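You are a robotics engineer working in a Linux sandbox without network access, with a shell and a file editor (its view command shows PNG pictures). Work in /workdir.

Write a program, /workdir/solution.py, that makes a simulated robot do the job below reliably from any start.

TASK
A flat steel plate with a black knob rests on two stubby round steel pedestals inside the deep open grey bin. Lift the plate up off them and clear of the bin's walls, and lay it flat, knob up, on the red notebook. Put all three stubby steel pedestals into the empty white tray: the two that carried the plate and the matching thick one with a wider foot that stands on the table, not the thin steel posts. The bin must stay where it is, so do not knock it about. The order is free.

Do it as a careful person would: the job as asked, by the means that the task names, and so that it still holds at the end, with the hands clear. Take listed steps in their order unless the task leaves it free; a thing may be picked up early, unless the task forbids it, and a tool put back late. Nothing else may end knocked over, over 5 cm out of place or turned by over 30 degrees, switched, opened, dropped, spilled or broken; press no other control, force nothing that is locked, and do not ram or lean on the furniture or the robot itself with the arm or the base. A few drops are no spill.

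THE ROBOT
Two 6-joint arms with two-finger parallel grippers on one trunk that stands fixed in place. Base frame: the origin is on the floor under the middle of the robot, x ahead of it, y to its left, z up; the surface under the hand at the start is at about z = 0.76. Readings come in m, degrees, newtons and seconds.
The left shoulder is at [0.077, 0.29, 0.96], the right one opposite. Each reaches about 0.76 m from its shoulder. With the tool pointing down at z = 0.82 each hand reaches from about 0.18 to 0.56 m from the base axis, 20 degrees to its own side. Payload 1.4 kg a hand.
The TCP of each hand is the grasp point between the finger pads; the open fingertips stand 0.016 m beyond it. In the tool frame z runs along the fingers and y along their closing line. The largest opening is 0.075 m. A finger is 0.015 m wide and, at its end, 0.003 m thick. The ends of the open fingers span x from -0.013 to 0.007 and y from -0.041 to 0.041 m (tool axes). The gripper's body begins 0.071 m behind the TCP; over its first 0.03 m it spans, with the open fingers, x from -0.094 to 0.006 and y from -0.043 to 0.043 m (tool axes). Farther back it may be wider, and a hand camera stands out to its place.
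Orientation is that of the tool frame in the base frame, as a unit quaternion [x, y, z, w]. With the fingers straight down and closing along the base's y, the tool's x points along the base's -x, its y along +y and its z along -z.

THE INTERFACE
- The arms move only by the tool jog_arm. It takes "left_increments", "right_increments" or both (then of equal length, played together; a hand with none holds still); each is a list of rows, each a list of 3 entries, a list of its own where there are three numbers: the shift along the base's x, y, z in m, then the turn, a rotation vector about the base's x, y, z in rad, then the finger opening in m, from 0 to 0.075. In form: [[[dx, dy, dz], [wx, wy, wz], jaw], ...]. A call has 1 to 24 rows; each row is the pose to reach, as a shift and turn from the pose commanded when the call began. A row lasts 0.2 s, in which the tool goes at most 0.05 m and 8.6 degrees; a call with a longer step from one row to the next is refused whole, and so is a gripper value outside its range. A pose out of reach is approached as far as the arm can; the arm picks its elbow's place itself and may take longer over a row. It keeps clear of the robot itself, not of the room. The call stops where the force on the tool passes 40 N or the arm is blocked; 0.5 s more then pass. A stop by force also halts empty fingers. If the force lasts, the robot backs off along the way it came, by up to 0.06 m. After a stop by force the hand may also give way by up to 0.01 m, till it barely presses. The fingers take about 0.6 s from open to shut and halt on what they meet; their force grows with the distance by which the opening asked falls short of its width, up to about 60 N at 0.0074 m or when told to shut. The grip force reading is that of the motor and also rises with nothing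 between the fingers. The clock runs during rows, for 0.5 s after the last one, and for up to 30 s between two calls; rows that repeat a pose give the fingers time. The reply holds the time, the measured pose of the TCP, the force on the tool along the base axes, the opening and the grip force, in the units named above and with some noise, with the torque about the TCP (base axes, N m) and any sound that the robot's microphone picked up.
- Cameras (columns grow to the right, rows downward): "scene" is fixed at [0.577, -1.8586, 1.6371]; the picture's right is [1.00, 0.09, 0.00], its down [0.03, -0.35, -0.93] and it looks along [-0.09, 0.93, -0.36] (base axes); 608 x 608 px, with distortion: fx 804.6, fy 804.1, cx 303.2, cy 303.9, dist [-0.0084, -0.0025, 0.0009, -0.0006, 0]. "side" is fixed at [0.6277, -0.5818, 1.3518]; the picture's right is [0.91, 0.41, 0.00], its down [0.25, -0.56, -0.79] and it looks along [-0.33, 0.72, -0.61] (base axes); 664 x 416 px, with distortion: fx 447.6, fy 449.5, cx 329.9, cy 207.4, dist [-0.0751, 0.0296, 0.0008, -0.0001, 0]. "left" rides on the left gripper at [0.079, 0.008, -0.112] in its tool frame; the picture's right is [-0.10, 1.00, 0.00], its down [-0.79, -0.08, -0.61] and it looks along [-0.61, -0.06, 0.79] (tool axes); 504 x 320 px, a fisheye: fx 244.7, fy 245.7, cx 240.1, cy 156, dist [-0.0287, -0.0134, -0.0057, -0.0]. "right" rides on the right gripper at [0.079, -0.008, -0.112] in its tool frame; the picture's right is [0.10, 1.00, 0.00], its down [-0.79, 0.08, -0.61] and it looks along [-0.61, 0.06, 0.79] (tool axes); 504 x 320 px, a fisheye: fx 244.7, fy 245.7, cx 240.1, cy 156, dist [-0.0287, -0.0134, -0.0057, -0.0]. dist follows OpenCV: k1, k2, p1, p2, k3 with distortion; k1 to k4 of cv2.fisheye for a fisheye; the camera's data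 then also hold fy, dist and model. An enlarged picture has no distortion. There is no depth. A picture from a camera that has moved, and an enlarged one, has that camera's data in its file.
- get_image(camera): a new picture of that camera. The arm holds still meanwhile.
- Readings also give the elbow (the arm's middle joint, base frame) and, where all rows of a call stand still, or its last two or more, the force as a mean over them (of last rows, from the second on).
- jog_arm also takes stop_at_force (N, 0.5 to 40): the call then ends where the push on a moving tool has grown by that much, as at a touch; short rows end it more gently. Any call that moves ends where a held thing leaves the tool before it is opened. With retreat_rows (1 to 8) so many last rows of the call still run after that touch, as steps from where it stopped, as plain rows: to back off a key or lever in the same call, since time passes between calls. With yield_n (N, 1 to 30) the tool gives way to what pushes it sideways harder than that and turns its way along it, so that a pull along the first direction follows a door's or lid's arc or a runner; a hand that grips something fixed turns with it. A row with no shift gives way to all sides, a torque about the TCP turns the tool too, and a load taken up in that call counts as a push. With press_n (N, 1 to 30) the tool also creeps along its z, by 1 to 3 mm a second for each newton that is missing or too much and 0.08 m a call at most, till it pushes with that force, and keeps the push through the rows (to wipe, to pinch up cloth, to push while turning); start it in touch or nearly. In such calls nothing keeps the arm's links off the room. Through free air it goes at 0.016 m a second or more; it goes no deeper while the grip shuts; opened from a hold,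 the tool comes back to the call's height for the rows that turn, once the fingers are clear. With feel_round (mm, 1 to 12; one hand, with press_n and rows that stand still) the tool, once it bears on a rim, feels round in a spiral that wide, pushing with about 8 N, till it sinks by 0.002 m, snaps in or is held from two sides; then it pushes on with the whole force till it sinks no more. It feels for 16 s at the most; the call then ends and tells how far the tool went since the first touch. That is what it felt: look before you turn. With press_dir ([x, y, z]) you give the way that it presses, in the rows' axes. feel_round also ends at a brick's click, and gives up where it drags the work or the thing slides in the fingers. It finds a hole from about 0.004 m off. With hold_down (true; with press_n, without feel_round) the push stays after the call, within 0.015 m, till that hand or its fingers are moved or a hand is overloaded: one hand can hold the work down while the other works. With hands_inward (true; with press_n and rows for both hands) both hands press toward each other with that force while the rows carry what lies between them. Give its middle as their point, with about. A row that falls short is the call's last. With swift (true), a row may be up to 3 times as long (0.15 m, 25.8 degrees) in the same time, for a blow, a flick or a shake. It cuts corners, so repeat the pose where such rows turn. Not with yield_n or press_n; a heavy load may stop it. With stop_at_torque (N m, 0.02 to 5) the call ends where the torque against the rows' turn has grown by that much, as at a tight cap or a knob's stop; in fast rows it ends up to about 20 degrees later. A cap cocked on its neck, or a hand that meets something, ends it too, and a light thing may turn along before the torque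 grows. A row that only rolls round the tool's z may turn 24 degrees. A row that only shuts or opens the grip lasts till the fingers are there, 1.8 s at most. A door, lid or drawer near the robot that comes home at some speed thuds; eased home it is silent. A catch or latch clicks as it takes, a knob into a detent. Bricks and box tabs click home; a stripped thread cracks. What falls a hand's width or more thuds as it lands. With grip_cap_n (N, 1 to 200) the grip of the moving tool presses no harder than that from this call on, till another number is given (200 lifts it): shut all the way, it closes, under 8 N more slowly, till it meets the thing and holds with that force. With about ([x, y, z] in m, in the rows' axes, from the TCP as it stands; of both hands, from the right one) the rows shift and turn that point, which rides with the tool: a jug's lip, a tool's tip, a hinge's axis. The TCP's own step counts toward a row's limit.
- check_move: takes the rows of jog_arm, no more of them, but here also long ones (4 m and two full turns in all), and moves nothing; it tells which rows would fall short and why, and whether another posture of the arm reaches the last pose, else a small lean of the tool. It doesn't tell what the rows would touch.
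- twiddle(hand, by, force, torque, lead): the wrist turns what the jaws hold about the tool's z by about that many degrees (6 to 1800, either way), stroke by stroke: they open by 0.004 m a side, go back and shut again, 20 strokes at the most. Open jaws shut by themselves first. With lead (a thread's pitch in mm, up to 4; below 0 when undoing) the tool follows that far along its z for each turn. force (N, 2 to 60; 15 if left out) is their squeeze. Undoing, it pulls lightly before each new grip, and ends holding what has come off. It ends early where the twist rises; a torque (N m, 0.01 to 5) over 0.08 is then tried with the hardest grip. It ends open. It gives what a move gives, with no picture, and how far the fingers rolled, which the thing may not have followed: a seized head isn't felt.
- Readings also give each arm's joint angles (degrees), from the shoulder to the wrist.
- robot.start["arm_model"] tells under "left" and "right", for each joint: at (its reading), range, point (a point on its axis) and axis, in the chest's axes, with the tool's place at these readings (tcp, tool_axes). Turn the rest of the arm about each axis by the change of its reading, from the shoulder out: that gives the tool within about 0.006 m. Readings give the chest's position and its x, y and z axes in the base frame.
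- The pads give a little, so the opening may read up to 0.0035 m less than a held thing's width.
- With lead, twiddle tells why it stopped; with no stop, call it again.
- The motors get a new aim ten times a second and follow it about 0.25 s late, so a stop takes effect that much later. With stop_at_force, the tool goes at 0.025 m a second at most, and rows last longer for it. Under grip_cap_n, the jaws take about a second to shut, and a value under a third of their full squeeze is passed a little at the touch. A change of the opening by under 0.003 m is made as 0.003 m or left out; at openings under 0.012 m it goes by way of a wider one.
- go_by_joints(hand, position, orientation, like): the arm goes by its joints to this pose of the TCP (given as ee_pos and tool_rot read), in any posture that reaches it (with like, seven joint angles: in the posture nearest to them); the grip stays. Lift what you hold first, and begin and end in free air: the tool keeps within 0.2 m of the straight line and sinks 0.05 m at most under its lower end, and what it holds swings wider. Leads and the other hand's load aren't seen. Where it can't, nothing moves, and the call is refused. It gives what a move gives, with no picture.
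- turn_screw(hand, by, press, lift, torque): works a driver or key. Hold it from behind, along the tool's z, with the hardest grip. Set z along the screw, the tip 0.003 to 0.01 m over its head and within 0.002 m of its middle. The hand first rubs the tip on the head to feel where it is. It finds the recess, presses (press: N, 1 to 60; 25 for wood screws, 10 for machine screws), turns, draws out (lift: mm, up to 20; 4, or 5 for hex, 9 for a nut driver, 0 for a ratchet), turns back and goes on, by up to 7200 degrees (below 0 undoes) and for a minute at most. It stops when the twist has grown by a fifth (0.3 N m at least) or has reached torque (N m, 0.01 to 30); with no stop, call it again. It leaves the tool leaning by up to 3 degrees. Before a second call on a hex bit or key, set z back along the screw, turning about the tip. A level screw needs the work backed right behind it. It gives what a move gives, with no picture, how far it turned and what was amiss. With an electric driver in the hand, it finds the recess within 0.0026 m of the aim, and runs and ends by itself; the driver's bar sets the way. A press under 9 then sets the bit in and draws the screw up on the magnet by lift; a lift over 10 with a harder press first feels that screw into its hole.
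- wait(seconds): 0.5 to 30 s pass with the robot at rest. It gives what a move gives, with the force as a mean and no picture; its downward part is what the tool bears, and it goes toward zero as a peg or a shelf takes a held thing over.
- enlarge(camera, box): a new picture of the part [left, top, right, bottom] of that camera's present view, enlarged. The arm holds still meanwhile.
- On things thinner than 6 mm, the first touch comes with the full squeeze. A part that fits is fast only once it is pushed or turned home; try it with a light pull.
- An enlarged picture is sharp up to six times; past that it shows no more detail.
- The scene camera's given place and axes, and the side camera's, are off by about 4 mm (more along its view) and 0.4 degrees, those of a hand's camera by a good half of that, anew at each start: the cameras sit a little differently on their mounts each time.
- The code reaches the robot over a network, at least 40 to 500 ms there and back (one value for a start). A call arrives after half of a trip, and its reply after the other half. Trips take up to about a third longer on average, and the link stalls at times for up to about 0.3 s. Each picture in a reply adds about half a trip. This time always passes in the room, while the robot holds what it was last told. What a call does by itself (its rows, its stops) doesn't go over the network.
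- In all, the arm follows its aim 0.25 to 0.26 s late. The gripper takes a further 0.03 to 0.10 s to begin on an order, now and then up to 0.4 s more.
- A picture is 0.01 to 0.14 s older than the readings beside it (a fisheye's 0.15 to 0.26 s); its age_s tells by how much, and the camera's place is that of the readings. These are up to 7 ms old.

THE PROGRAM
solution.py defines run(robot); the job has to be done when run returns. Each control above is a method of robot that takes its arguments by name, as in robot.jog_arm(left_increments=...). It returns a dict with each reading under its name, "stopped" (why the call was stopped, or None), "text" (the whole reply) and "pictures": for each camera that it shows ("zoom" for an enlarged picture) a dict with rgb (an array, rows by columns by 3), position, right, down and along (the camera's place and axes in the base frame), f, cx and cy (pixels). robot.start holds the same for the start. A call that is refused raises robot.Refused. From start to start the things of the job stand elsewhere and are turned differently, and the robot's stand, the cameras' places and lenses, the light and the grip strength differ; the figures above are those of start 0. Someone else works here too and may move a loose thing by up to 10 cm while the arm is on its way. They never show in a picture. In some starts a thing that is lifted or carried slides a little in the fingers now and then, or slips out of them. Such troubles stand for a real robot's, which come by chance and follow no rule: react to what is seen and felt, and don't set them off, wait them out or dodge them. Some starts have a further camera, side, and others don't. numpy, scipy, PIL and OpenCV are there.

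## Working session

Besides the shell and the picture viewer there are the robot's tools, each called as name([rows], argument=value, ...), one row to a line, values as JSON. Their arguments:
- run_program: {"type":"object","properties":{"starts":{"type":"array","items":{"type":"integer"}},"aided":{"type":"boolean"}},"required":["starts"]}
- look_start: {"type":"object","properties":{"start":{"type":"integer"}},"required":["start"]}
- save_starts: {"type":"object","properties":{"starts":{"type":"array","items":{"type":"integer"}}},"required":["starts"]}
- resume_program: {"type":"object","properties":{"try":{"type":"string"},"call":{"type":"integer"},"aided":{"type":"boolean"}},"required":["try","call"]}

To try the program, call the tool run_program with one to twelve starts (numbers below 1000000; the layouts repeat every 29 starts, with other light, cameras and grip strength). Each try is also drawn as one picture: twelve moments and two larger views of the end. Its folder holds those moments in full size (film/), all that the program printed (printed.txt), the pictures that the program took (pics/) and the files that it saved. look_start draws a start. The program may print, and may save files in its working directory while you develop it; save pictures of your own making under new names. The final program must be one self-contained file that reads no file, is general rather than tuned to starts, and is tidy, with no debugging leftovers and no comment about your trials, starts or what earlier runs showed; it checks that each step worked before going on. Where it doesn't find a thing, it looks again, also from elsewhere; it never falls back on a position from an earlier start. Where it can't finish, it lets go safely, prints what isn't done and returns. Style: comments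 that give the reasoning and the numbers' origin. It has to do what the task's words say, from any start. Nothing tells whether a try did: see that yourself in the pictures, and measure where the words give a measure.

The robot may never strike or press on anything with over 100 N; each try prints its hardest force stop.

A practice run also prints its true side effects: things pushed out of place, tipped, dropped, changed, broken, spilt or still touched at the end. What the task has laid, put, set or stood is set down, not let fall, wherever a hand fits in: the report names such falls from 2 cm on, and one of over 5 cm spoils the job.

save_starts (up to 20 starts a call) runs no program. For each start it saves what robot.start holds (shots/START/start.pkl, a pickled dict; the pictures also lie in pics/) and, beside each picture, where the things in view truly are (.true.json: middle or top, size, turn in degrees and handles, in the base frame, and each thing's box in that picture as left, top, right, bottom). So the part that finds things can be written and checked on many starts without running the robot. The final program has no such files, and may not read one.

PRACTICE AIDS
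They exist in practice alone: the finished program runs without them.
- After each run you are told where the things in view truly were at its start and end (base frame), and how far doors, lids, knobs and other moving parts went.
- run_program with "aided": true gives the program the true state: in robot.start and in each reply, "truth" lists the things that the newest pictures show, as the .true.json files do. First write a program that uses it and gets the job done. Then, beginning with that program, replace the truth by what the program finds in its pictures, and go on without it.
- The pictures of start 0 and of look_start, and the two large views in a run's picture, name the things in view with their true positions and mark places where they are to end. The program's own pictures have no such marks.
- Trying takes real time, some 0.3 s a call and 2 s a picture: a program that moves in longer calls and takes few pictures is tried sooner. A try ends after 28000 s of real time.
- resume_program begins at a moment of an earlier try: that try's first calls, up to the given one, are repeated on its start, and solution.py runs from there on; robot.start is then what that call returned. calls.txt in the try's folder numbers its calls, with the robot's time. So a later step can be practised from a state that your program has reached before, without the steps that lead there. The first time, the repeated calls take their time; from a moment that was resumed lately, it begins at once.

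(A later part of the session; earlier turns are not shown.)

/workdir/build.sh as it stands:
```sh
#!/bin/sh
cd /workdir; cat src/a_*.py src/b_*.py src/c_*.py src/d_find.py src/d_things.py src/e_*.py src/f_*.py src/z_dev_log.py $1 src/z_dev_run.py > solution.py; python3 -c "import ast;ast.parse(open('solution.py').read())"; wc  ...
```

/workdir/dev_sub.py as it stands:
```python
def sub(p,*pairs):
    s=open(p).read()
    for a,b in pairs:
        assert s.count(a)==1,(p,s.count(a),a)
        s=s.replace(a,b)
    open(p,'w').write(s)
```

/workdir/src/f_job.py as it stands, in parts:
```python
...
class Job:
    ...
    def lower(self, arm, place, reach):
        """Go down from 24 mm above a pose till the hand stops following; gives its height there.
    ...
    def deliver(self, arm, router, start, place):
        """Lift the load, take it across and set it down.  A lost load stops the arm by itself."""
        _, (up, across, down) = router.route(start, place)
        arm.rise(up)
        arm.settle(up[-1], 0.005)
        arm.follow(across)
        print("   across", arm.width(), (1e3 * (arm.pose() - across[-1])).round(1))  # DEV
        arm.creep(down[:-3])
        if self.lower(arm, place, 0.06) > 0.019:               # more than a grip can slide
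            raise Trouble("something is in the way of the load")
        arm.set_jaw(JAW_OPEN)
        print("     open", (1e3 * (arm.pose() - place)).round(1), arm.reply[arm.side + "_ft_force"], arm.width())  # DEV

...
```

run_program(starts=[110,111,112,113,114,115,116,117,118,119,120,121])

```text
start 110: the program ran to its end; ended at 747 s after 418 calls; force stops 0; side effects: none; picture: runs/024_start110/film.png
truly, at the start (base frame, m): bath lid middle [0.5, -0.155, 0.816], turned -90.0 degrees; notebook middle [0.477, 0.306, 0.766], turned -177.0 degrees; drying tray top [0.51, 0.05, 0.761], turned 0.0 degrees; tall pedestal middle [0.387, 0.16, 0.779], turned 139.0 degrees; drying tray middle [0.51, 0.05, 0.769], turned 0.0 degrees; parts bin middle [0.5, -0.15, 0.822], turned 0.0 degrees; lid middle [0.685, 0.235, 0.943], turned -90.0 degrees; lid middle [0.67, 0.06, 0.81], turned -90.0 degrees; lab beaker middle [0.685, 0.14, 0.807], turned -90.0 degrees; crystal jar middle [0.67, 0.06, 0.786], turned -90.0 degrees; deionised water bottle middle [0.685, 0.235, 0.854], turned -90.0 degrees; upper mirror knob middle [0.667, -0.382, 0.862], turned to 0.0 degrees (shut 0.0, open 120.0); cured mirror middle [0.633, -0.55, 0.768], turned -98.0 degrees; thumbscrew middle [0.658, -0.017, 0.775], turned -90.0 degrees; thumbscrew middle [0.658, -0.063, 0.775], turned -90.0 degrees
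truly, at the end (base frame, m): bath lid middle [0.478, 0.303, 0.787], turned 91.0 degrees; notebook middle [0.477, 0.306, 0.766], turned -177.0 degrees; tall pedestal middle [0.514, 0.052, 0.783], turned -159.0 degrees; drying tray top [0.511, 0.05, 0.761], turned 0.0 degrees; tall pedestal middle [0.561, 0.067, 0.783], turned -157.0 degrees; tall pedestal middle [0.469, 0.05, 0.783], turned 165.0 degrees; upper mirror knob middle [0.667, -0.382, 0.862], turned to 0.0 degrees (shut 0.0, open 120.0); cured mirror middle [0.633, -0.55, 0.768], turned -98.0 degrees; parts bin middle [0.5, -0.15, 0.822], turned 0.0 degrees
truly, parts that move: upper mirror knob turns from 0 (shut) to 120 (open) degrees: 0 at the start, 0 to 0 on the way, 0 at the end; lower mirror knob turns from 0 (shut) to 120 (open) degrees: 0 at the start, 0 to 0 on the way, 0 at the end
278s Trouble: the pedestal is no longer there.
557s Trouble: what is left is out of sight, or can't be gripped safely.
Done: the plate lies on the notebook and three pedestals are in the tray.

start 111: the program ran to its end; ended at 820 s after 478 calls; force stops 0; side effects: none; picture: runs/024_start111/film.png
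truly, at the start (base frame, m): bath lid middle [0.5, -0.205, 0.816], turned -90.0 degrees; notebook middle [0.508, 0.172, 0.766], turned 79.0 degrees; drying tray top [0.5, 0.003, 0.761], turned 176.0 degrees; tall pedestal middle [0.38, 0.04, 0.779], turned -27.0 degrees; drying tray middle [0.5, 0.003, 0.769], turned 176.0 degrees; lid middle [0.685, 0.185, 0.943], turned -90.0 degrees; parts bin middle [0.5, -0.2, 0.822], turned 0.0 degrees; lid middle [0.67, 0.01, 0.81], turned -90.0 degrees; deionised water bottle middle [0.685, 0.185, 0.854], turned -90.0 degrees; lab beaker middle [0.685, 0.09, 0.807], turned -90.0 degrees; crystal jar middle [0.67, 0.01, 0.786], turned -90.0 degrees; thumbscrew middle [0.658, -0.067, 0.775], turned -90.0 degrees; thumbscrew middle [0.658, -0.113, 0.775], turned -90.0 degrees; screw tray middle [0.67, -0.1, 0.771], turned -90.0 degrees; thumbscrew middle [0.682, -0.09, 0.775], turned -90.0 degrees
truly, at the end (base frame, m): bath lid middle [0.512, 0.175, 0.787], turned 170.0 degrees; notebook middle [0.508, 0.172, 0.766], turned 79.0 degrees; tall pedestal middle [0.544, 0.01, 0.778], turned 109.0 degrees; drying tray top [0.5, 0.004, 0.761], turned 175.0 degrees; tall pedestal middle [0.502, 0.003, 0.783], turned -149.0 degrees; tall pedestal middle [0.482, 0.031, 0.778], turned -27.0 degrees; parts bin middle [0.5, -0.2, 0.822], turned 0.0 degrees; upper mirror knob middle [0.667, -0.432, 0.862], turned to 0.0 degrees (shut 0.0, open 120.0)
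truly, parts that move: upper mirror knob turns from 0 (shut) to 120 (open) degrees: 0 at the start, 0 to 0 on the way, 0 at the end; lower mirror knob turns from 0 (shut) to 120 (open) degrees: 0 at the start, 0 to 0 on the way, 0 at the end
375s Trouble: the right arm stopped in row 2 (right hand): the held thing left the tool; the commanded pose is now the measured one.
474s Trouble: the left arm stopped in row 6 (left hand): the held thing left the tool; the commanded pose is now the measured one.
676s Trouble: the left arm stopped in row 1 (left hand): the held thing left the tool; the commanded pose is now the measured one.
Done: the plate lies on the notebook and three pedestals are in the tray.

start 112: the program ran to its end; ended at 919 s after 467 calls; force stops 0; side effects: none; picture: runs/024_start112/film.png
truly, at the start (base frame, m): bath lid middle [0.5, -0.205, 0.816], turned -90.0 degrees; notebook middle [0.457, 0.22, 0.766], turned -85.0 degrees; drying tray top [0.521, 0.019, 0.761], turned 177.0 degrees; tall pedestal middle [0.384, -0.006, 0.779], turned -28.0 degrees; drying tray middle [0.521, 0.019, 0.769], turned 177.0 degrees; lid middle [0.685, 0.185, 0.943], turned -90.0 degrees; deionised water bottle middle [0.685, 0.185, 0.854], turned -90.0 degrees; lid middle [0.67, 0.01, 0.81], turned -90.0 degrees; parts bin middle [0.5, -0.2, 0.822], turned 0.0 degrees; lab beaker middle [0.685, 0.09, 0.807], turned -90.0 degrees; crystal jar middle [0.67, 0.01, 0.786], turned -90.0 degrees; upper mirror knob middle [0.667, -0.432, 0.862], turned to 0.0 degrees (shut 0.0, open 120.0); cured mirror middle [0.633, -0.6, 0.768], turned -98.0 degrees
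truly, at the end (base frame, m): bath lid middle [0.459, 0.218, 0.787], turned -174.0 degrees; notebook middle [0.457, 0.22, 0.766], turned -85.0 degrees; tall pedestal middle [0.474, 0.013, 0.783], turned -162.0 degrees; drying tray top [0.522, 0.019, 0.761], turned 176.0 degrees; tall pedestal middle [0.522, 0.019, 0.783], turned -160.0 degrees; tall pedestal middle [0.571, 0.014, 0.783], turned 22.0 degrees; parts bin middle [0.5, -0.2, 0.822], turned 0.0 degrees; upper mirror knob middle [0.667, -0.432, 0.862], turned to 0.0 degrees (shut 0.0, open 120.0)
truly, parts that move: upper mirror knob turns from 0 (shut) to 120 (open) degrees: 0 at the start, 0 to 0 on the way, 0 at the end; lower mirror knob turns from 0 (shut) to 120 (open) degrees: 0 at the start, 0 to 0 on the way, 0 at the end
Putting it back, as something is in the way of the load
256s Trouble: the right arm stopped in row 3 (right hand): the held thing left the tool; the commanded pose is now the measured one.
Done: the plate lies on the notebook and three pedestals are in the tray.

start 113: the program ran to its end; ended at 648 s after 428 calls; force stops 0; side effects: none; picture: runs/024_start113/film.png
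truly, at the start (base frame, m): bath lid middle [0.5, -0.155, 0.816], turned -90.0 degrees; notebook middle [0.44, 0.277, 0.766], turned 5.0 degrees; drying tray top [0.53, 0.07, 0.761], turned -4.0 degrees; tall pedestal middle [0.39, -0.023, 0.779], turned 56.0 degrees; drying tray middle [0.53, 0.07, 0.769], turned -4.0 degrees; parts bin middle [0.5, -0.15, 0.822], turned 0.0 degrees; upper mirror knob middle [0.667, -0.382, 0.862], turned to 0.0 degrees (shut 0.0, open 120.0); cured mirror middle [0.633, -0.55, 0.768], turned -98.0 degrees
truly, at the end (base frame, m): bath lid middle [0.444, 0.277, 0.787], turned -85.0 degrees; notebook middle [0.44, 0.277, 0.766], turned 5.0 degrees; tall pedestal middle [0.486, 0.065, 0.783], turned -170.0 degrees; drying tray top [0.531, 0.07, 0.761], turned -4.0 degrees; tall pedestal middle [0.533, 0.062, 0.783], turned -160.0 degrees; tall pedestal middle [0.581, 0.067, 0.783], turned 86.0 degrees; upper mirror knob middle [0.667, -0.382, 0.862], turned to 0.0 degrees (shut 0.0, open 120.0); parts bin middle [0.5, -0.15, 0.822], turned 0.0 degrees; cured mirror middle [0.633, -0.55, 0.768], turned -98.0 degrees
truly, parts that move: upper mirror knob turns from 0 (shut) to 120 (open) degrees: 0 at the start, 0 to 0 on the way, 0 at the end; lower mirror knob turns from 0 (shut) to 120 (open) degrees: 0 at the start, 0 to 0 on the way, 0 at the end
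70s Trouble: the right arm stopped in row 2 (right hand): the held thing left the tool; the commanded pose is now the measured one.
140s Trouble: the right arm stopped in row 2 (right hand): the held thing left the tool; the commanded pose is now the measured one.
Done: the plate lies on the notebook and three pedestals are in the tray.

start 114: the program ran to its end; ended at 660 s after 334 calls; force stops 0; side effects: none; picture: runs/024_start114/film.png
truly, at the start (base frame, m): bath lid middle [0.45, -0.105, 0.816], turned -90.0 degrees; notebook middle [0.377, 0.296, 0.766], turned 10.0 degrees; drying tray top [0.485, 0.099, 0.761], turned -10.0 degrees; tall pedestal middle [0.318, 0.1, 0.779], turned 88.0 degrees; drying tray middle [0.485, 0.099, 0.769], turned -10.0 degrees; parts bin middle [0.45, -0.1, 0.822], turned 0.0 degrees; lid middle [0.62, 0.11, 0.81], turned -90.0 degrees; lid middle [0.635, 0.285, 0.943], turned -90.0 degrees; crystal jar middle [0.62, 0.11, 0.786], turned -90.0 degrees; lab beaker middle [0.635, 0.19, 0.807], turned -90.0 degrees; thumbscrew middle [0.608, 0.033, 0.775], turned -90.0 degrees; upper mirror knob middle [0.617, -0.332, 0.862], turned to 0.0 degrees (shut 0.0, open 120.0); deionised water bottle middle [0.635, 0.285, 0.854], turned -90.0 degrees; thumbscrew middle [0.608, -0.013, 0.775], turned -90.0 degrees; cured mirror middle [0.583, -0.5, 0.768], turned -98.0 degrees; screw tray middle [0.62, 0.0, 0.771], turned -90.0 degrees
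truly, at the end (base frame, m): bath lid middle [0.389, 0.295, 0.787], turned -80.0 degrees; notebook middle [0.377, 0.296, 0.766], turned 10.0 degrees; tall pedestal middle [0.445, 0.104, 0.783], turned -174.0 degrees; drying tray top [0.485, 0.099, 0.761], turned -10.0 degrees; tall pedestal middle [0.488, 0.104, 0.783], turned -164.0 degrees; tall pedestal middle [0.535, 0.099, 0.783], turned 143.0 degrees; cured mirror middle [0.583, -0.5, 0.768], turned -98.0 degrees; upper mirror knob middle [0.617, -0.332, 0.862], turned to 0.0 degrees (shut 0.0, open 120.0); lid middle [0.635, 0.285, 0.943], turned -90.0 degrees; waveplate lever middle [0.663, -0.529, 0.854], turned to -0.0 degrees (shut 0.0, open 46.0); hex key middle [0.585, -0.64, 0.762], turned -90.0 degrees; deionised water bottle middle [0.635, 0.285, 0.854], turned -90.0 degrees; lower mirror knob middle [0.641, -0.308, 0.828], turned to 0.0 degrees (shut 0.0, open 120.0)
truly, parts that move: upper mirror knob turns from 0 (shut) to 120 (open) degrees: 0 at the start, 0 to 0 on the way, 0 at the end; lower mirror knob turns from 0 (shut) to 120 (open) degrees: 0 at the start, 0 to 0 on the way, 0 at the end; waveplate lever turns from 0 (shut) to 46 (open) degrees: -0 at the start, -0 to -0 on the way, -0 at the end
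346s Trouble: the fingers missed the pedestal.
Done: the plate lies on the notebook and three pedestals are in the tray.

start 115: the program ran to its end; ended at 430 s after 286 calls; force stops 0; side effects: none; picture: runs/024_start115/film.png
truly, at the start (base frame, m): bath lid middle [0.45, -0.105, 0.816], turned -90.0 degrees; notebook middle [0.449, 0.341, 0.766], turned -129.0 degrees; drying tray top [0.46, 0.1, 0.761], turned 0.0 degrees; tall pedestal middle [0.335, 0.034, 0.779], turned 87.0 degrees; parts bin middle [0.45, -0.1, 0.822], turned 0.0 degrees; drying tray middle [0.46, 0.1, 0.769], turned 0.0 degrees; long optical post middle [0.61, -0.12, 0.803], turned -90.0 degrees; short optical post middle [0.61, -0.16, 0.791], turned -90.0 degrees; post rack middle [0.61, -0.18, 0.773], turned -90.0 degrees; thumbscrew middle [0.608, -0.013, 0.775], turned -90.0 degrees; lid middle [0.635, 0.285, 0.943], turned -90.0 degrees; lid middle [0.62, 0.11, 0.81], turned -90.0 degrees; thumbscrew middle [0.632, -0.036, 0.775], turned -90.0 degrees; thumbscrew middle [0.608, 0.033, 0.775], turned -90.0 degrees; screw tray middle [0.62, 0.0, 0.771], turned -90.0 degrees; upper mirror knob middle [0.617, -0.332, 0.862], turned to 0.0 degrees (shut 0.0, open 120.0)
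truly, at the end (base frame, m): bath lid middle [0.45, 0.333, 0.787], turned -40.0 degrees; notebook middle [0.449, 0.341, 0.766], turned -129.0 degrees; tall pedestal middle [0.42, 0.093, 0.783], turned -170.0 degrees; drying tray top [0.461, 0.1, 0.761], turned 0.0 degrees; tall pedestal middle [0.462, 0.101, 0.783], turned -159.0 degrees; tall pedestal middle [0.511, 0.097, 0.783], turned 137.0 degrees; upper mirror knob middle [0.617, -0.332, 0.862], turned to 0.0 degrees (shut 0.0, open 120.0); cured mirror middle [0.583, -0.5, 0.768], turned -98.0 degrees; lid middle [0.635, 0.285, 0.943], turned -90.0 degrees; waveplate lever middle [0.663, -0.529, 0.854], turned to -0.0 degrees (shut 0.0, open 46.0); lower mirror knob middle [0.641, -0.308, 0.828], turned to 0.0 degrees (shut 0.0, open 120.0); hex key middle [0.585, -0.64, 0.762], turned -90.0 degrees; parts bin middle [0.45, -0.1, 0.822], turned 0.0 degrees; deionised water bottle middle [0.635, 0.285, 0.854], turned -90.0 degrees
truly, parts that move: upper mirror knob turns from 0 (shut) to 120 (open) degrees: 0 at the start, 0 to 0 on the way, 0 at the end; lower mirror knob turns from 0 (shut) to 120 (open) degrees: 0 at the start, 0 to 0 on the way, 0 at the end; waveplate lever turns from 0 (shut) to 46 (open) degrees: -0 at the start, -0 to -0 on the way, -0 at the end
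Done: the plate lies on the notebook and three pedestals are in the tray.

start 116: the program ran to its end; ended at 514 s after 346 calls; force stops 0; side effects: none; picture: runs/024_start116/film.png
truly, at the start (base frame, m): bath lid middle [0.5, -0.155, 0.816], turned -90.0 degrees; notebook middle [0.461, 0.238, 0.766], turned 173.0 degrees; drying tray top [0.51, 0.05, 0.761], turned 0.0 degrees; tall pedestal middle [0.368, -0.015, 0.779], turned 73.0 degrees; drying tray middle [0.51, 0.05, 0.769], turned 0.0 degrees; parts bin middle [0.5, -0.15, 0.822], turned 0.0 degrees; cured mirror middle [0.633, -0.55, 0.768], turned -98.0 degrees; upper mirror knob middle [0.667, -0.382, 0.862], turned to 0.0 degrees (shut 0.0, open 120.0)
truly, at the end (base frame, m): bath lid middle [0.457, 0.238, 0.787], turned 85.0 degrees; notebook middle [0.461, 0.238, 0.766], turned 173.0 degrees; tall pedestal middle [0.471, 0.044, 0.783], turned -170.0 degrees; drying tray top [0.511, 0.05, 0.761], turned 0.0 degrees; tall pedestal middle [0.51, 0.051, 0.783], turned -154.0 degrees; tall pedestal middle [0.558, 0.046, 0.783], turned 93.0 degrees
truly, parts that move: upper mirror knob turns from 0 (shut) to 120 (open) degrees: 0 at the start, 0 to 0 on the way, 0 at the end; lower mirror knob turns from 0 (shut) to 120 (open) degrees: 0 at the start, 0 to 0 on the way, 0 at the end
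Done: the plate lies on the notebook and three pedestals are in the tray.

start 117: the program ran to its end; ended at 756 s after 454 calls; force stops 0; side effects: none; picture: runs/024_start117/film.png
truly, at the start (base frame, m): bath lid middle [0.45, -0.155, 0.816], turned -90.0 degrees; notebook middle [0.458, 0.238, 0.766], turned 87.0 degrees; drying tray top [0.46, 0.05, 0.761], turned 0.0 degrees; tall pedestal middle [0.353, 0.046, 0.779], turned 174.0 degrees; drying tray middle [0.46, 0.05, 0.769], turned 0.0 degrees; parts bin middle [0.45, -0.15, 0.822], turned 0.0 degrees; lid middle [0.62, 0.06, 0.81], turned -90.0 degrees; lid middle [0.635, 0.235, 0.943], turned -90.0 degrees; crystal jar middle [0.62, 0.06, 0.786], turned -90.0 degrees; lab beaker middle [0.635, 0.14, 0.807], turned -90.0 degrees; thumbscrew middle [0.608, -0.017, 0.775], turned -90.0 degrees; deionised water bottle middle [0.635, 0.235, 0.854], turned -90.0 degrees; thumbscrew middle [0.608, -0.063, 0.775], turned -90.0 degrees; screw tray middle [0.62, -0.05, 0.771], turned -90.0 degrees; thumbscrew middle [0.632, -0.04, 0.775], turned -90.0 degrees; upper mirror knob middle [0.617, -0.382, 0.862], turned to 0.0 degrees (shut 0.0, open 120.0)
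truly, at the end (base frame, m): bath lid middle [0.464, 0.237, 0.787], turned -8.0 degrees; notebook middle [0.458, 0.238, 0.766], turned 87.0 degrees; tall pedestal middle [0.505, 0.044, 0.783], turned -179.0 degrees; drying tray top [0.461, 0.05, 0.761], turned 0.0 degrees; tall pedestal middle [0.459, 0.05, 0.783], turned -165.0 degrees; tall pedestal middle [0.421, 0.048, 0.783], turned -104.0 degrees; upper mirror knob middle [0.617, -0.382, 0.862], turned to 0.0 degrees (shut 0.0, open 120.0); cured mirror middle [0.583, -0.55, 0.768], turned -98.0 degrees; parts bin middle [0.45, -0.15, 0.822], turned 0.0 degrees; lower mirror knob middle [0.641, -0.358, 0.828], turned to 0.0 degrees (shut 0.0, open 120.0); lid middle [0.635, 0.235, 0.943], turned -90.0 degrees; waveplate lever middle [0.663, -0.579, 0.854], turned to -0.0 degrees (shut 0.0, open 46.0)
truly, parts that move: upper mirror knob turns from 0 (shut) to 120 (open) degrees: 0 at the start, 0 to 0 on the way, 0 at the end; lower mirror knob turns from 0 (shut) to 120 (open) degrees: 0 at the start, 0 to 0 on the way, 0 at the end; waveplate lever turns from 0 (shut) to 46 (open) degrees: -0 at the start, -0 to -0 on the way, -0 at the end
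78s Trouble: the left arm stopped in row 3 (left hand): the held thing left the tool; the commanded pose is now the measured one.
Putting it back, as something is in the way of the load
524s Trouble: something is in the way of the load.
605s Trouble: the pedestal is no longer there.
Done: the plate lies on the notebook and three pedestals are in the tray.

start 118: the program ran to its end; ended at 634 s after 327 calls; force stops 0; side effects: none; picture: runs/024_start118/film.png
truly, at the start (base frame, m): bath lid middle [0.45, -0.105, 0.816], turned -90.0 degrees; notebook middle [0.457, 0.311, 0.766], turned 175.0 degrees; drying tray top [0.46, 0.1, 0.761], turned 0.0 degrees; tall pedestal middle [0.331, 0.019, 0.779], turned 128.0 degrees; drying tray middle [0.46, 0.1, 0.769], turned 0.0 degrees; lid middle [0.635, 0.285, 0.943], turned -90.0 degrees; lid middle [0.62, 0.11, 0.81], turned -90.0 degrees; deionised water bottle middle [0.635, 0.285, 0.854], turned -90.0 degrees; lab beaker middle [0.635, 0.19, 0.807], turned -90.0 degrees; crystal jar middle [0.62, 0.11, 0.786], turned -90.0 degrees; parts bin middle [0.45, -0.1, 0.822], turned 0.0 degrees; thumbscrew middle [0.608, 0.033, 0.775], turned -90.0 degrees; upper mirror knob middle [0.617, -0.332, 0.862], turned to 0.0 degrees (shut 0.0, open 120.0); thumbscrew middle [0.608, -0.013, 0.775], turned -90.0 degrees; cured mirror middle [0.583, -0.5, 0.768], turned -98.0 degrees; screw tray middle [0.62, 0.0, 0.771], turned -90.0 degrees
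truly, at the end (base frame, m): bath lid middle [0.455, 0.311, 0.787], turned -95.0 degrees; notebook middle [0.457, 0.311, 0.766], turned 175.0 degrees; tall pedestal middle [0.421, 0.094, 0.783], turned -84.0 degrees; drying tray top [0.461, 0.1, 0.761], turned 0.0 degrees; tall pedestal middle [0.462, 0.102, 0.783], turned -159.0 degrees; tall pedestal middle [0.507, 0.099, 0.783], turned -134.0 degrees; upper mirror knob middle [0.617, -0.332, 0.862], turned to 0.0 degrees (shut 0.0, open 120.0); cured mirror middle [0.583, -0.5, 0.768], turned -98.0 degrees; lid middle [0.635, 0.285, 0.943], turned -90.0 degrees; lower mirror knob middle [0.641, -0.308, 0.828], turned to 0.0 degrees (shut 0.0, open 120.0); waveplate lever middle [0.663, -0.529, 0.854], turned to -0.0 degrees (shut 0.0, open 46.0); parts bin middle [0.45, -0.1, 0.822], turned 0.0 degrees; hex key middle [0.585, -0.64, 0.762], turned -90.0 degrees; deionised water bottle middle [0.635, 0.285, 0.854], turned -90.0 degrees
truly, parts that move: upper mirror knob turns from 0 (shut) to 120 (open) degrees: 0 at the start, 0 to 0 on the way, 0 at the end; waveplate lever turns from 0 (shut) to 46 (open) degrees: -0 at the start, -0 to -0 on the way, -0 at the end; lower mirror knob turns from 0 (shut) to 120 (open) degrees: 0 at the start, 0 to 0 on the way, 0 at the end
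325s Trouble: the pedestal is no longer there.
Done: the plate lies on the notebook and three pedestals are in the tray.

start 119: the program ran to its end; ended at 533 s after 346 calls; force stops 0; side effects: none; picture: runs/024_start119/film.png
truly, at the start (base frame, m): bath lid middle [0.5, -0.155, 0.816], turned -90.0 degrees; notebook middle [0.437, 0.273, 0.766], turned -168.0 degrees; drying tray top [0.51, 0.05, 0.761], turned 0.0 degrees; tall pedestal middle [0.367, 0.046, 0.779], turned -135.0 degrees; drying tray middle [0.51, 0.05, 0.769], turned 0.0 degrees; parts bin middle [0.5, -0.15, 0.822], turned 0.0 degrees; lid middle [0.67, 0.06, 0.81], turned -90.0 degrees; lid middle [0.685, 0.235, 0.943], turned -90.0 degrees; crystal jar middle [0.67, 0.06, 0.786], turned -90.0 degrees; lab beaker middle [0.685, 0.14, 0.807], turned -90.0 degrees; deionised water bottle middle [0.685, 0.235, 0.854], turned -90.0 degrees; thumbscrew middle [0.658, -0.017, 0.775], turned -90.0 degrees; thumbscrew middle [0.658, -0.063, 0.775], turned -90.0 degrees; screw tray middle [0.67, -0.05, 0.771], turned -90.0 degrees; upper mirror knob middle [0.667, -0.382, 0.862], turned to 0.0 degrees (shut 0.0, open 120.0); thumbscrew middle [0.682, -0.04, 0.775], turned -90.0 degrees
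truly, at the end (base frame, m): bath lid middle [0.438, 0.27, 0.787], turned 100.0 degrees; notebook middle [0.437, 0.273, 0.766], turned -168.0 degrees; tall pedestal middle [0.468, 0.042, 0.783], turned -170.0 degrees; drying tray top [0.511, 0.05, 0.761], turned 0.0 degrees; tall pedestal middle [0.51, 0.05, 0.783], turned -159.0 degrees; tall pedestal middle [0.552, 0.05, 0.783], turned -85.0 degrees; upper mirror knob middle [0.667, -0.382, 0.862], turned to 0.0 degrees (shut 0.0, open 120.0); parts bin middle [0.5, -0.15, 0.822], turned 0.0 degrees; cured mirror middle [0.633, -0.55, 0.768], turned -98.0 degrees
truly, parts that move: upper mirror knob turns from 0 (shut) to 120 (open) degrees: 0 at the start, 0 to 0 on the way, 0 at the end; lower mirror knob turns from 0 (shut) to 120 (open) degrees: 0 at the start, 0 to 0 on the way, 0 at the end
Done: the plate lies on the notebook and three pedestals are in the tray.

start 120: the program ran to its end; ended at 524 s after 352 calls; force stops 0; side effects: none; picture: runs/024_start120/film.png
truly, at the start (base frame, m): bath lid middle [0.5, -0.155, 0.816], turned -90.0 degrees; notebook middle [0.504, 0.267, 0.766], turned 43.0 degrees; drying tray top [0.528, 0.045, 0.761], turned 6.0 degrees; tall pedestal middle [0.371, -0.055, 0.779], turned 9.0 degrees; parts bin middle [0.5, -0.15, 0.822], turned 0.0 degrees; drying tray middle [0.528, 0.045, 0.769], turned 6.0 degrees; lid middle [0.685, 0.235, 0.943], turned -90.0 degrees; lid middle [0.67, 0.06, 0.81], turned -90.0 degrees; deionised water bottle middle [0.685, 0.235, 0.854], turned -90.0 degrees; lab beaker middle [0.685, 0.14, 0.807], turned -90.0 degrees; crystal jar middle [0.67, 0.06, 0.786], turned -90.0 degrees; doubling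 crystal middle [0.67, 0.06, 0.769], turned -70.0 degrees; thumbscrew middle [0.658, -0.017, 0.775], turned -90.0 degrees; long optical post middle [0.66, -0.17, 0.803], turned -90.0 degrees; short optical post middle [0.66, -0.21, 0.791], turned -90.0 degrees
truly, at the end (base frame, m): bath lid middle [0.511, 0.269, 0.787], turned 135.0 degrees; notebook middle [0.504, 0.267, 0.766], turned 43.0 degrees; tall pedestal middle [0.487, 0.042, 0.783], turned -169.0 degrees; drying tray top [0.529, 0.045, 0.761], turned 6.0 degrees; tall pedestal middle [0.534, 0.046, 0.783], turned -163.0 degrees; tall pedestal middle [0.573, 0.048, 0.783], turned 107.0 degrees; upper mirror knob middle [0.667, -0.382, 0.862], turned to 0.0 degrees (shut 0.0, open 120.0); parts bin middle [0.5, -0.15, 0.822], turned 0.0 degrees; cured mirror middle [0.633, -0.55, 0.768], turned -98.0 degrees
truly, parts that move: upper mirror knob turns from 0 (shut) to 120 (open) degrees: 0 at the start, 0 to 0 on the way, 0 at the end; lower mirror knob turns from 0 (shut) to 120 (open) degrees: 0 at the start, 0 to 0 on the way, 0 at the end
Done: the plate lies on the notebook and three pedestals are in the tray.

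start 121: the program ran to its end; ended at 645 s after 381 calls; force stops 0; side effects: none; picture: runs/024_start121/film.png
truly, at the start (base frame, m): bath lid middle [0.55, -0.155, 0.816], turned -90.0 degrees; notebook middle [0.564, 0.248, 0.766], turned -24.0 degrees; drying tray top [0.56, 0.05, 0.761], turned 0.0 degrees; tall pedestal middle [0.421, -0.004, 0.779], turned -8.0 degrees; parts bin middle [0.55, -0.15, 0.822], turned 0.0 degrees; drying tray middle [0.56, 0.05, 0.769], turned 0.0 degrees; long optical post middle [0.71, -0.17, 0.803], turned -90.0 degrees; short optical post middle [0.71, -0.21, 0.791], turned -90.0 degrees; post rack middle [0.71, -0.23, 0.773], turned -90.0 degrees; lid middle [0.72, 0.06, 0.81], turned -90.0 degrees; upper mirror knob middle [0.717, -0.382, 0.862], turned to 0.0 degrees (shut 0.0, open 120.0); lid middle [0.735, 0.235, 0.943], turned -90.0 degrees; crystal jar middle [0.72, 0.06, 0.786], turned -90.0 degrees; doubling crystal middle [0.72, 0.06, 0.769], turned -70.0 degrees; lab beaker middle [0.735, 0.14, 0.807], turned -90.0 degrees
truly, at the end (base frame, m): bath lid middle [0.573, 0.244, 0.787], turned -115.0 degrees; notebook middle [0.564, 0.248, 0.766], turned -24.0 degrees; tall pedestal middle [0.611, 0.064, 0.783], turned -152.0 degrees; drying tray top [0.56, 0.05, 0.761], turned 0.0 degrees; tall pedestal middle [0.563, 0.051, 0.783], turned -155.0 degrees; tall pedestal middle [0.519, 0.049, 0.783], turned 107.0 degrees
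truly, parts that move: upper mirror knob turns from 0 (shut) to 120 (open) degrees: 0 at the start, 0 to 0 on the way, 0 at the end; lower mirror knob turns from 0 (shut) to 120 (open) degrees: 0 at the start, 0 to 0 on the way, 0 at the end
367s Trouble: the pedestal is no longer there.
Done: the plate lies on the notebook and three pedestals are in the tray.
```

```bash
cd /workdir && for s in 112 117; do echo == $s; grep -n "CARRY\|Trouble\|Putting\|grip \|open " runs/024_start$s/notes.txt | cut -c1-190 | head -28; done
```

```text
== 112
20:47s CARRY right Plate [ 0.512 -0.192  0.825 10.001 24.002  0.   ] [ 0.504  0.033  0.8   10.001 24.002  0.   ] 0.04
24:   grip 0.0226 55.1 [-0.7 -0.2  0.1 -1.4 -0.3 -3.5]
47:Putting it back, as something is in the way of the load
68:     open [ 5.4  1.2 18.2  0.6 22.7  2.1] [3.4, 0.9, -0.5] 0.0412
102:218s CARRY right Plate [ 0.516 -0.189  0.825 10.001 24.002  0.   ] [ 0.505  0.034  0.8   15.001 24.002  0.   ] 0.03
106:   grip 0.0226 54.9 [ 0.1 -0.4 -0.9 -0.6  2.8 -0.5]
108:256s Trouble: the right arm stopped in row 3 (right hand): the held thing left the tool; the commanded pose is now the measured one.
135:311s CARRY right Plate [ 0.513 -0.188  0.825 10.001 24.002  0.   ] [ 0.505  0.035  0.8   15.001 24.002  0.   ] 0.03
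139:   grip 0.0226 54.7 [-1.   0.8 -1.7  0.9 -4.7  0.1]
163:     open [ 0.8  0.4 -0.9 -1.3  1.6  1.9] [-3.2, -2.6, 0.8] 0.0406
185:437s CARRY left Plate [ 0.505  0.036  0.801 70.005 -4.     0.   ] [  0.471   0.23    0.795 -15.001  -4.      0.   ] 0.03
189:   grip 0.0228 55.3 [-1.2  0.8 -2.9 -1.9  1.3  7.2]
205:     open [ 0.2  1.9 -2.   3.9  1.5  2.7] [-0.7, 0.5, 0.2] 0.0408
228:555s CARRY right Pedestal [ 0.513 -0.186  0.792 90.007 24.002  0.   ] [ 0.535  0.032  0.793 20.001 28.002  0.   ] 0.03
231:   grip 0.024 55.4 [-0.7  1.4 -0.7  2.3  0.3  1.7]
257:     open [ 2.6  1.   1.3  0.7 12.7  3.3] [-3.1, -1.8, 0.3] 0.041
280:678s CARRY right Pedestal [ 0.512 -0.237  0.792 85.006 20.001  0.   ] [ 0.49   0.025  0.792  5.    20.001  0.   ] 0.08
284:   grip 0.0238 55.0 [-0.5 -0.1 -1.7  3.3 -1.  -1.8]
309:     open [-0.3  1.   0.7 -1.  -0.   2.5] [-5.1, -3.2, 0.1] 0.0406
332:800s CARRY left Pedestal [  0.397   0.007   0.789 -55.004  28.002   0.   ] [ 0.579  0.03   0.792 -5.    28.002  0.   ] 0.08
336:   grip 0.024 54.6 [-0.7  0.4 -0.3  1.9 -2.2 -1.2]
355:     open [  5.7  -3.3   1.1   3.   25.2 -12.4] [1.3, -1.1, 1.1] 0.0412
== 117
19:38s CARRY left Plate [  0.438  -0.142   0.825 -30.002  32.002  -5.157] [ 0.447  0.254  0.795 55.004 32.002  0.   ] 0.06
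23:   grip 0.0231 58.1 [ 0.5 -0.4 -1.2  2.6  1.8  2.1]
25:78s Trouble: the left arm stopped in row 3 (left hand): the held thing left the tool; the commanded pose is now the measured one.
50:119s CARRY left Plate [  0.433  -0.136   0.825 -25.002  32.002  -5.157] [ 0.446  0.254  0.795 65.005 32.002  0.   ] 0.09
54:   grip 0.0228 58.1 [ 0.2  0.8 -3.3  0.  -1.4  2.9]
81:     open [ 2.5  0.3 -4.1  3.4  6.4 -1.7] [-2.6, 0.3, 3.1] 0.0406
108:229s CARRY right Pedestal [ 0.437 -0.137  0.792 90.007 20.001  0.   ] [ 0.448  0.062  0.792 15.001 20.001  0.   ] 0.03
111:   grip 0.0241 57.9 [-0.2 -0.4 -1.   1.4 -0.1  0.8]
138:     open [ 2.6  1.9 -0.4 -2.1 11.5  8.5] [-2.9, -2.7, 1.4] 0.0409
161:346s CARRY right Pedestal [ 0.437 -0.187  0.792 90.007 28.002  0.   ] [ 0.492  0.053  0.792  0.    28.002  0.   ] 0.07
164:   grip 0.0241 57.8 [-0.1  0.8 -1.   1.3  3.2  1.9]
191:     open [ 3.6  2.8 -2.1  0.5 11.5 13.6] [-2.9, -3.0, -0.5] 0.0409
216:455s CARRY left Pedestal [0.341 0.059 0.788 0.    8.001 0.   ] [0.405 0.063 0.792 0.    8.001 0.   ] 0.11
220:   grip 0.0238 58.5 [-0.5  0.4 -1.1  3.7 -1.9  4.7]
233:Putting it back, as something is in the way of the load
246:524s Trouble: something is in the way of the load.
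279:573s CARRY left Pedestal [0.341 0.057 0.789 0.    8.001 0.   ] [0.405 0.063 0.792 0.    8.001 0.   ] 0.11
282:605s Trouble: the pedestal is no longer there.
305:646s CARRY left Pedestal [  0.317  -0.026   0.79  -90.007   4.     15.471] [0.405 0.063 0.792 0.    4.    0.   ] 0.11
309:   grip 0.0238 57.9 [ 4.2  1.4 -5.3 -5.1 -5.7 -0.6]
331:     open [ 1.9 -1.2 -3.   5.   9.5 -8.2] [1.9, -1.0, 1.7] 0.0406
```

View /workdir/runs/024_start111/film.png

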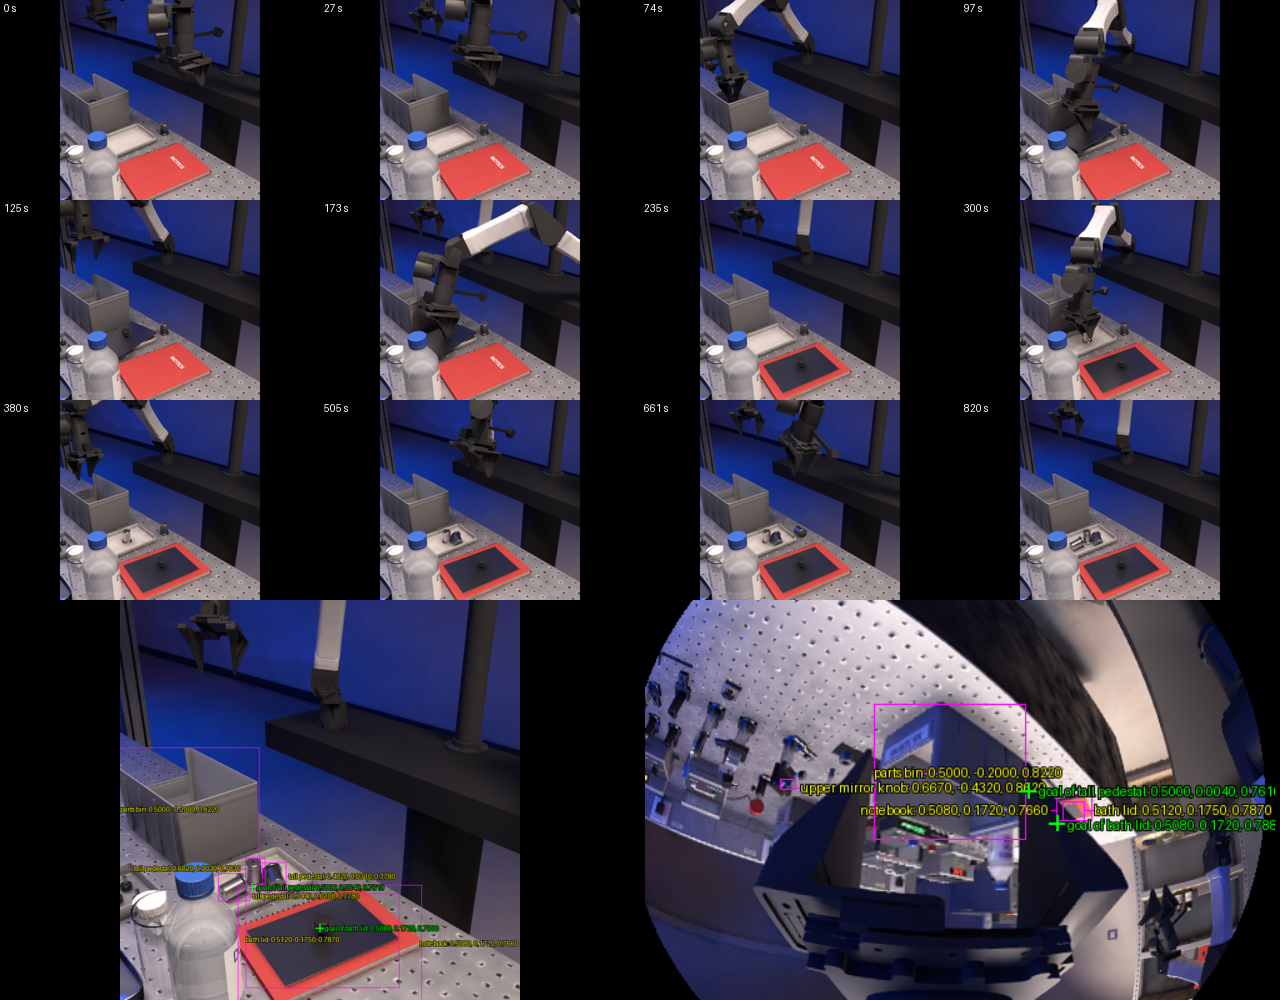

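```bash
cd /workdir && sed -n 24,68p runs/024_start112/notes.txt | cut -c1-100; echo; sed -n 216,246p runs/024_start117/notes.txt | cut -c1-100; sed -n 270,283p runs/024_start117/notes.txt | cut -c1-100
```

```text
   grip 0.0226 55.1 [-0.7 -0.2  0.1 -1.4 -0.3 -3.5]
      creep [ 0.3 -0.1  0.4 -2.4  0.1  0.7] 0.0224
      creep [ -2.3  -1.4  -5.2  -3.1 -18.4   0.4] 0.0224
      creep [-2.1  0.  -0.4  1.3 -4.2  0.3] 0.0224
      creep [-1.2 -0.7 -2.1 -0.5 -1.8  0.4] 0.0224
      creep [ 0.4  0.2  0.   1.5 -1.9  0. ] 0.0224
      creep [0.5 0.6 1.  3.8 4.2 1. ] 0.0224
      creep [-1.1  0.2 -0.   1.4  2.  -0.3] 0.0224
   across 0.0224 [-2.6 -0.9 11.9  3.5 10.6  9.6]
      creep [-3.  -0.4 11.   5.2 11.5  0.8] 0.0224
      creep [-0.6  1.2  0.8  2.2  7.  -3.9] 0.0224
      creep [ 1.3  0.9  5.4 -2.   3.4  3.8] 0.0224
      creep [ 1.2  0.7  4.1 -3.2  8.1  3.8] 0.0224
      creep [ 0.6 -0.4 -0.9 -4.2  1.5  0.5] 0.0224
      creep [-0.9 -0.3 -2.   1.1 -1.4  1.7] 0.0224
      creep [ 1.6  1.8  3.3 -0.9  0.5  2. ] 0.0224
     down 20 [-0.2  0.9 21.9  1.   2.4  1.4] [-1.4, -1.5, -1.2]
     down 16 [ 0.7  1.1 21.7  1.4  4.6  3.1] [0.7, 0.8, 0.9]
     down 12 [ 0.5  1.8 20.9  2.   7.1  4.8] [1.4, 0.9, 2.2]
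     down 8 [ 0.5  1.9 20.8  2.   7.1  4.8] [2.7, 3.2, 4.6]
     down 4 [ 0.7  1.9 20.6  1.6  8.8  2.8] [3.6, 2.9, 5.3]
     down 0 [ 1.2  1.6 20.7  0.  11.   4.9] [3.4, 3.5, 7.0]
     down -4 [ 4.1  3.  20.7 -1.3 27.6  5.9] [3.6, 2.4, 6.8]
Putting it back, as something is in the way of the load
      creep [ -4.3  -2.3  -9.3   3.  -21.5 -11.1] 0.0224
      creep [-0.5 -1.1 -1.1 -0.4 -2.1 -1.8] 0.0224
      creep [ 2.1  0.2  7.3 -3.   6.   6.3] 0.0224
      creep [-0.6 -1.4 -1.7 -3.2 -4.9 -1. ] 0.0224
      creep [-1.6 -1.2 -3.9  1.2 -8.8  2.3] 0.0224
      creep [ 0.4  1.1  1.6 -1.2 -4.8  2.6] 0.0224
      creep [ 0.5  0.7  0.5 -1.6 -2.7  2.6] 0.0224
   across 0.0224 [  2.    0.4   3.1  -2.7  24.7 -19.7]
      creep [  0.3   0.2   5.5  -0.7  20.7 -19.8] 0.0224
      creep [ 0.5  1.3  9.9  5.5 20.3 -2.9] 0.0224
      creep [0.1 0.8 0.6 4.  8.4 0.6] 0.0224
      creep [-0.5 -0.2 -0.4 -0.6 -6.1  0.9] 0.0224
      creep [-0.2  0.1 -1.2  2.4 -1.5  3.9] 0.0224
     down 20 [ 2.   0.2 22.3 -0.5  0.1  0.3] [1.0, 0.9, 0.3]
     down 16 [ 2.7  0.7 19.3 -0.5  4.  -0. ] [-0.1, 0.7, 0.4]
     down 12 [ 4.3  1.  19.3  0.  12.4  1.1] [0.9, 0.4, 1.8]
     down 8 [ 4.6  1.2 19.1  0.5 14.5  2.9] [2.1, 0.7, 4.5]
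     down 4 [ 4.8  0.9 18.9  0.5 18.4  2.5] [4.8, 1.3, 5.3]
     down 0 [ 7.7  1.3 18.7  0.7 31.   1.4] [1.2, 1.4, 5.9]
     down -4 [10.9  2.5 18.6 -0.7 47.1  2.4] [0.5, -0.8, 8.0]
     open [ 5.4  1.2 18.2  0.6 22.7  2.1] [3.4, 0.9, -0.5] 0.0412

455s CARRY left Pedestal [0.341 0.059 0.788 0.    8.001 0.   ] [0.405 0.063 0.792 0.    8.001 0.   ]
   [left lock 93] [ 0.5  0.5  0.9 -1.8 -2.4  2.4]
   hover 6 0.48 [ 0. -1.]
   at [ 0.1 -0.9  0.2  3.4  2.2 -1.3]
   grip 0.0238 58.5 [-0.5  0.4 -1.1  3.7 -1.9  4.7]
      creep [-1.5  1.3  1.3  3.6 -1.9  2.7] 0.0234
      creep [ 0.   1.3 -1.5  1.5 -2.   0.9] 0.0234
      creep [-1.8  0.5 -2.8 -0.3 -3.9  5. ] 0.0234
   across 0.0231 [  2.5  -2.7  11.   -0.9  22.8 -11.6]
      creep [  4.1  -4.   13.2  -0.8  24.7 -11.6] 0.0231
     down 20 [ 1.5 -0.3 23.1 -0.3  6.3 -1.6] [-1.0, -0.5, 0.7]
     down 16 [ 2.  -0.1 21.7  1.3  4.2 -7.7] [5.4, -5.1, 4.1]
     down 12 [ 1.9 -0.2 21.3  1.3  4.2 -7.7] [3.7, -1.7, 4.7]
     down 8 [ 2.  -0.4 21.  -0.7  4.2 -7.5] [2.5, -1.5, 6.7]
     down 4 [ 1.9 -0.9 20.9 -0.8  6.3 -9.5] [3.4, -2.4, 8.3]
     down 0 [ 2.2 -0.7 20.6 -0.8  6.2 -9.5] [1.2, -1.0, 10.5]
     down -4 [  2.3  -0.3  20.4  -1.    8.2 -11.5] [3.1, -3.1, 10.9]
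Putting it back, as something is in the way of the load
      creep [ 1.7  0.5  0.4 -2.1  0.2 -1.9] 0.0231
      creep [ -3.3   3.1  -3.8   0.4 -11.8   7.8] 0.0231
   across 0.0231 [ 1.8 -1.9  3.8 -0.8  2.  -4.9]
      creep [  3.4  -3.4  12.3  -1.7  20.2 -20.8] 0.0231
      creep [ 0.1 -1.1  2.7 -2.9 10.1 -6.8] 0.0231
     down 20 [-0.2  0.1 21.8  3.8  0.1  4.7] [-0.3, 1.0, -0.6]
     down 16 [ 0.2 -0.5 20.7  3.6  0.2  2.7] [-0.3, -0.9, 2.4]
     down 12 [ 0.2 -0.6 20.4  3.6  0.2  2.7] [-1.1, 0.7, 4.5]
     down 8 [ 0.2 -0.6 20.2  3.6  0.2  2.7] [-0.1, 0.0, 7.3]
     down 4 [ 0.3 -0.7 20.1  3.6  0.2  2.7] [0.1, -0.2, 7.7]
     down 0 [ 0.4 -0.7 19.7  3.8  0.2  4.6] [-0.1, 1.1, 10.8]
     down -4 [ 0.6 -0.1 19.4  3.6  0.1  2.7] [1.3, -0.4, 13.4]
524s Trouble: something is in the way of the load.
   Pedestal 0.44 [0.3409 0.0575 0.7613 0.     0.     0.    ]
   Pedestal 0.33 [0.4916 0.0567 0.7649 0.     0.     0.    ]
   Pedestal 0.45 [0.446  0.0631 0.7643 0.     0.     0.    ]
   Pedestal 0.44 [0.3409 0.0575 0.7613 0.     0.     0.    ]
   Pedestal 0.33 [0.4916 0.0567 0.7649 0.     0.     0.    ]
   FallenPedestal 0.28 [ 0.3241  0.2407  0.7774  0.     -0.0014 -1.674 ]
   FallenPedestal 0.25 [ 0.3238  0.1966  0.7757  0.      0.021  -1.6874]
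   FallenPedestal 0.24 [0.4965 0.1112 0.7736 0.     1.7126 0.3073]
   choice pedestal [(0.38, 0.11), (0.4, 0.11)]
573s CARRY left Pedestal [0.341 0.057 0.789 0.    8.001 0.   ] [0.405 0.063 0.792 0.    8.001 0.   ]
   [left lock 95] [ 0.1  0.4  0.7 -1.7 -2.6  1.8]
   hover 6 0.1 [-8. -8.]
605s Trouble: the pedestal is no longer there.
      creep [ 0.5  1.8  1.5  4.1 -4.1  1.7] 0.0409
```

```bash
cd /workdir && python3 - <<'E'
from dev_sub import sub
sub('src/f_job.py',
('''        if self.lower(arm, place, 0.06) > 0.019:               # more than a grip can slide
''','''        # A load can slide down by the 26 mm that tilted fingers overlap it, and no more.
        if self.lower(arm, place, 0.06) > 0.026:
'''))
E
./build.sh; grep -n "CARRY\|Trouble\|Putting\|Pedestal 0\|choice" runs/024_start110/notes.txt | sed -n '/557s/,$p' | head -12 | cut -c1-150;  grep -n -B12 "557s" runs/024_start110/notes.txt | cut -c1-120
```

```text
1614 solution.py
251:557s Trouble: what is left is out of sight, or can't be gripped safely.
265:   Pedestal 0.48 [0.5006 0.0655 0.7644 0.     0.     0.    ]
266:   Pedestal 0.46 [ 0.5206 -0.0521  0.7648  0.      0.      0.    ]
267:   Pedestal 0.37 [0.4556 0.0638 0.7638 0.     0.     0.    ]
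268:   Pedestal 0.27 [ 0.2729 -0.2519  0.7611  0.      0.      0.    ]
269:   Pedestal 0.48 [0.5006 0.0655 0.7644 0.     0.     0.    ]
270:   Pedestal 0.46 [ 0.5206 -0.0521  0.7648  0.      0.      0.    ]
271:   Pedestal 0.37 [0.4556 0.0638 0.7638 0.     0.     0.    ]
272:   Pedestal 0.27 [ 0.2729 -0.2519  0.7611  0.      0.      0.    ]
273:   choice pedestal [(4.91, 2.25), (2.28, 0.69)]
274:   choice pedestal [(2.62, 0.72), (10.83, 9.87)]
275:622s CARRY right Pedestal [  0.515  -0.053   0.795  95.007  48.004 -20.628] [ 0.543  0.073  0.793 10.001 44.003  0.   ] 0.69
239-   notebook 0.47 [0.4625 0.3172 0.76   0.0503]
240-   plate 0.26 0.14 [0.4403 0.2857 0.8021 0.0468 0.     0.    ]
241-   plate 0.5 0.55 [0.4661 0.3157 0.7727 0.0202 0.     0.    ]
242-   tray 0.46 [0.4991 0.0634 0.76   0.0019]
243-   Pedestal 0.46 [0.5007 0.0653 0.7644 0.     0.     0.    ]
244-   Pedestal 0.43 [ 0.5204 -0.0525  0.7649  0.      0.      0.    ]
245-   Pedestal 0.38 [0.4558 0.0638 0.7639 0.     0.     0.    ]
246-   Pedestal 0.46 [0.5007 0.0653 0.7644 0.     0.     0.    ]
247-   Pedestal 0.43 [ 0.5204 -0.0525  0.7649  0.      0.      0.    ]
248-   Pedestal 0.38 [0.4558 0.0638 0.7639 0.     0.     0.    ]
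249-   choice pedestal [(4.91, 2.32), (2.1, 0.6)]
250-   choice pedestal [(2.49, 0.66), (10.89, 9.94)]
251:557s Trouble: what is left is out of sight, or can't be gripped safely.
```

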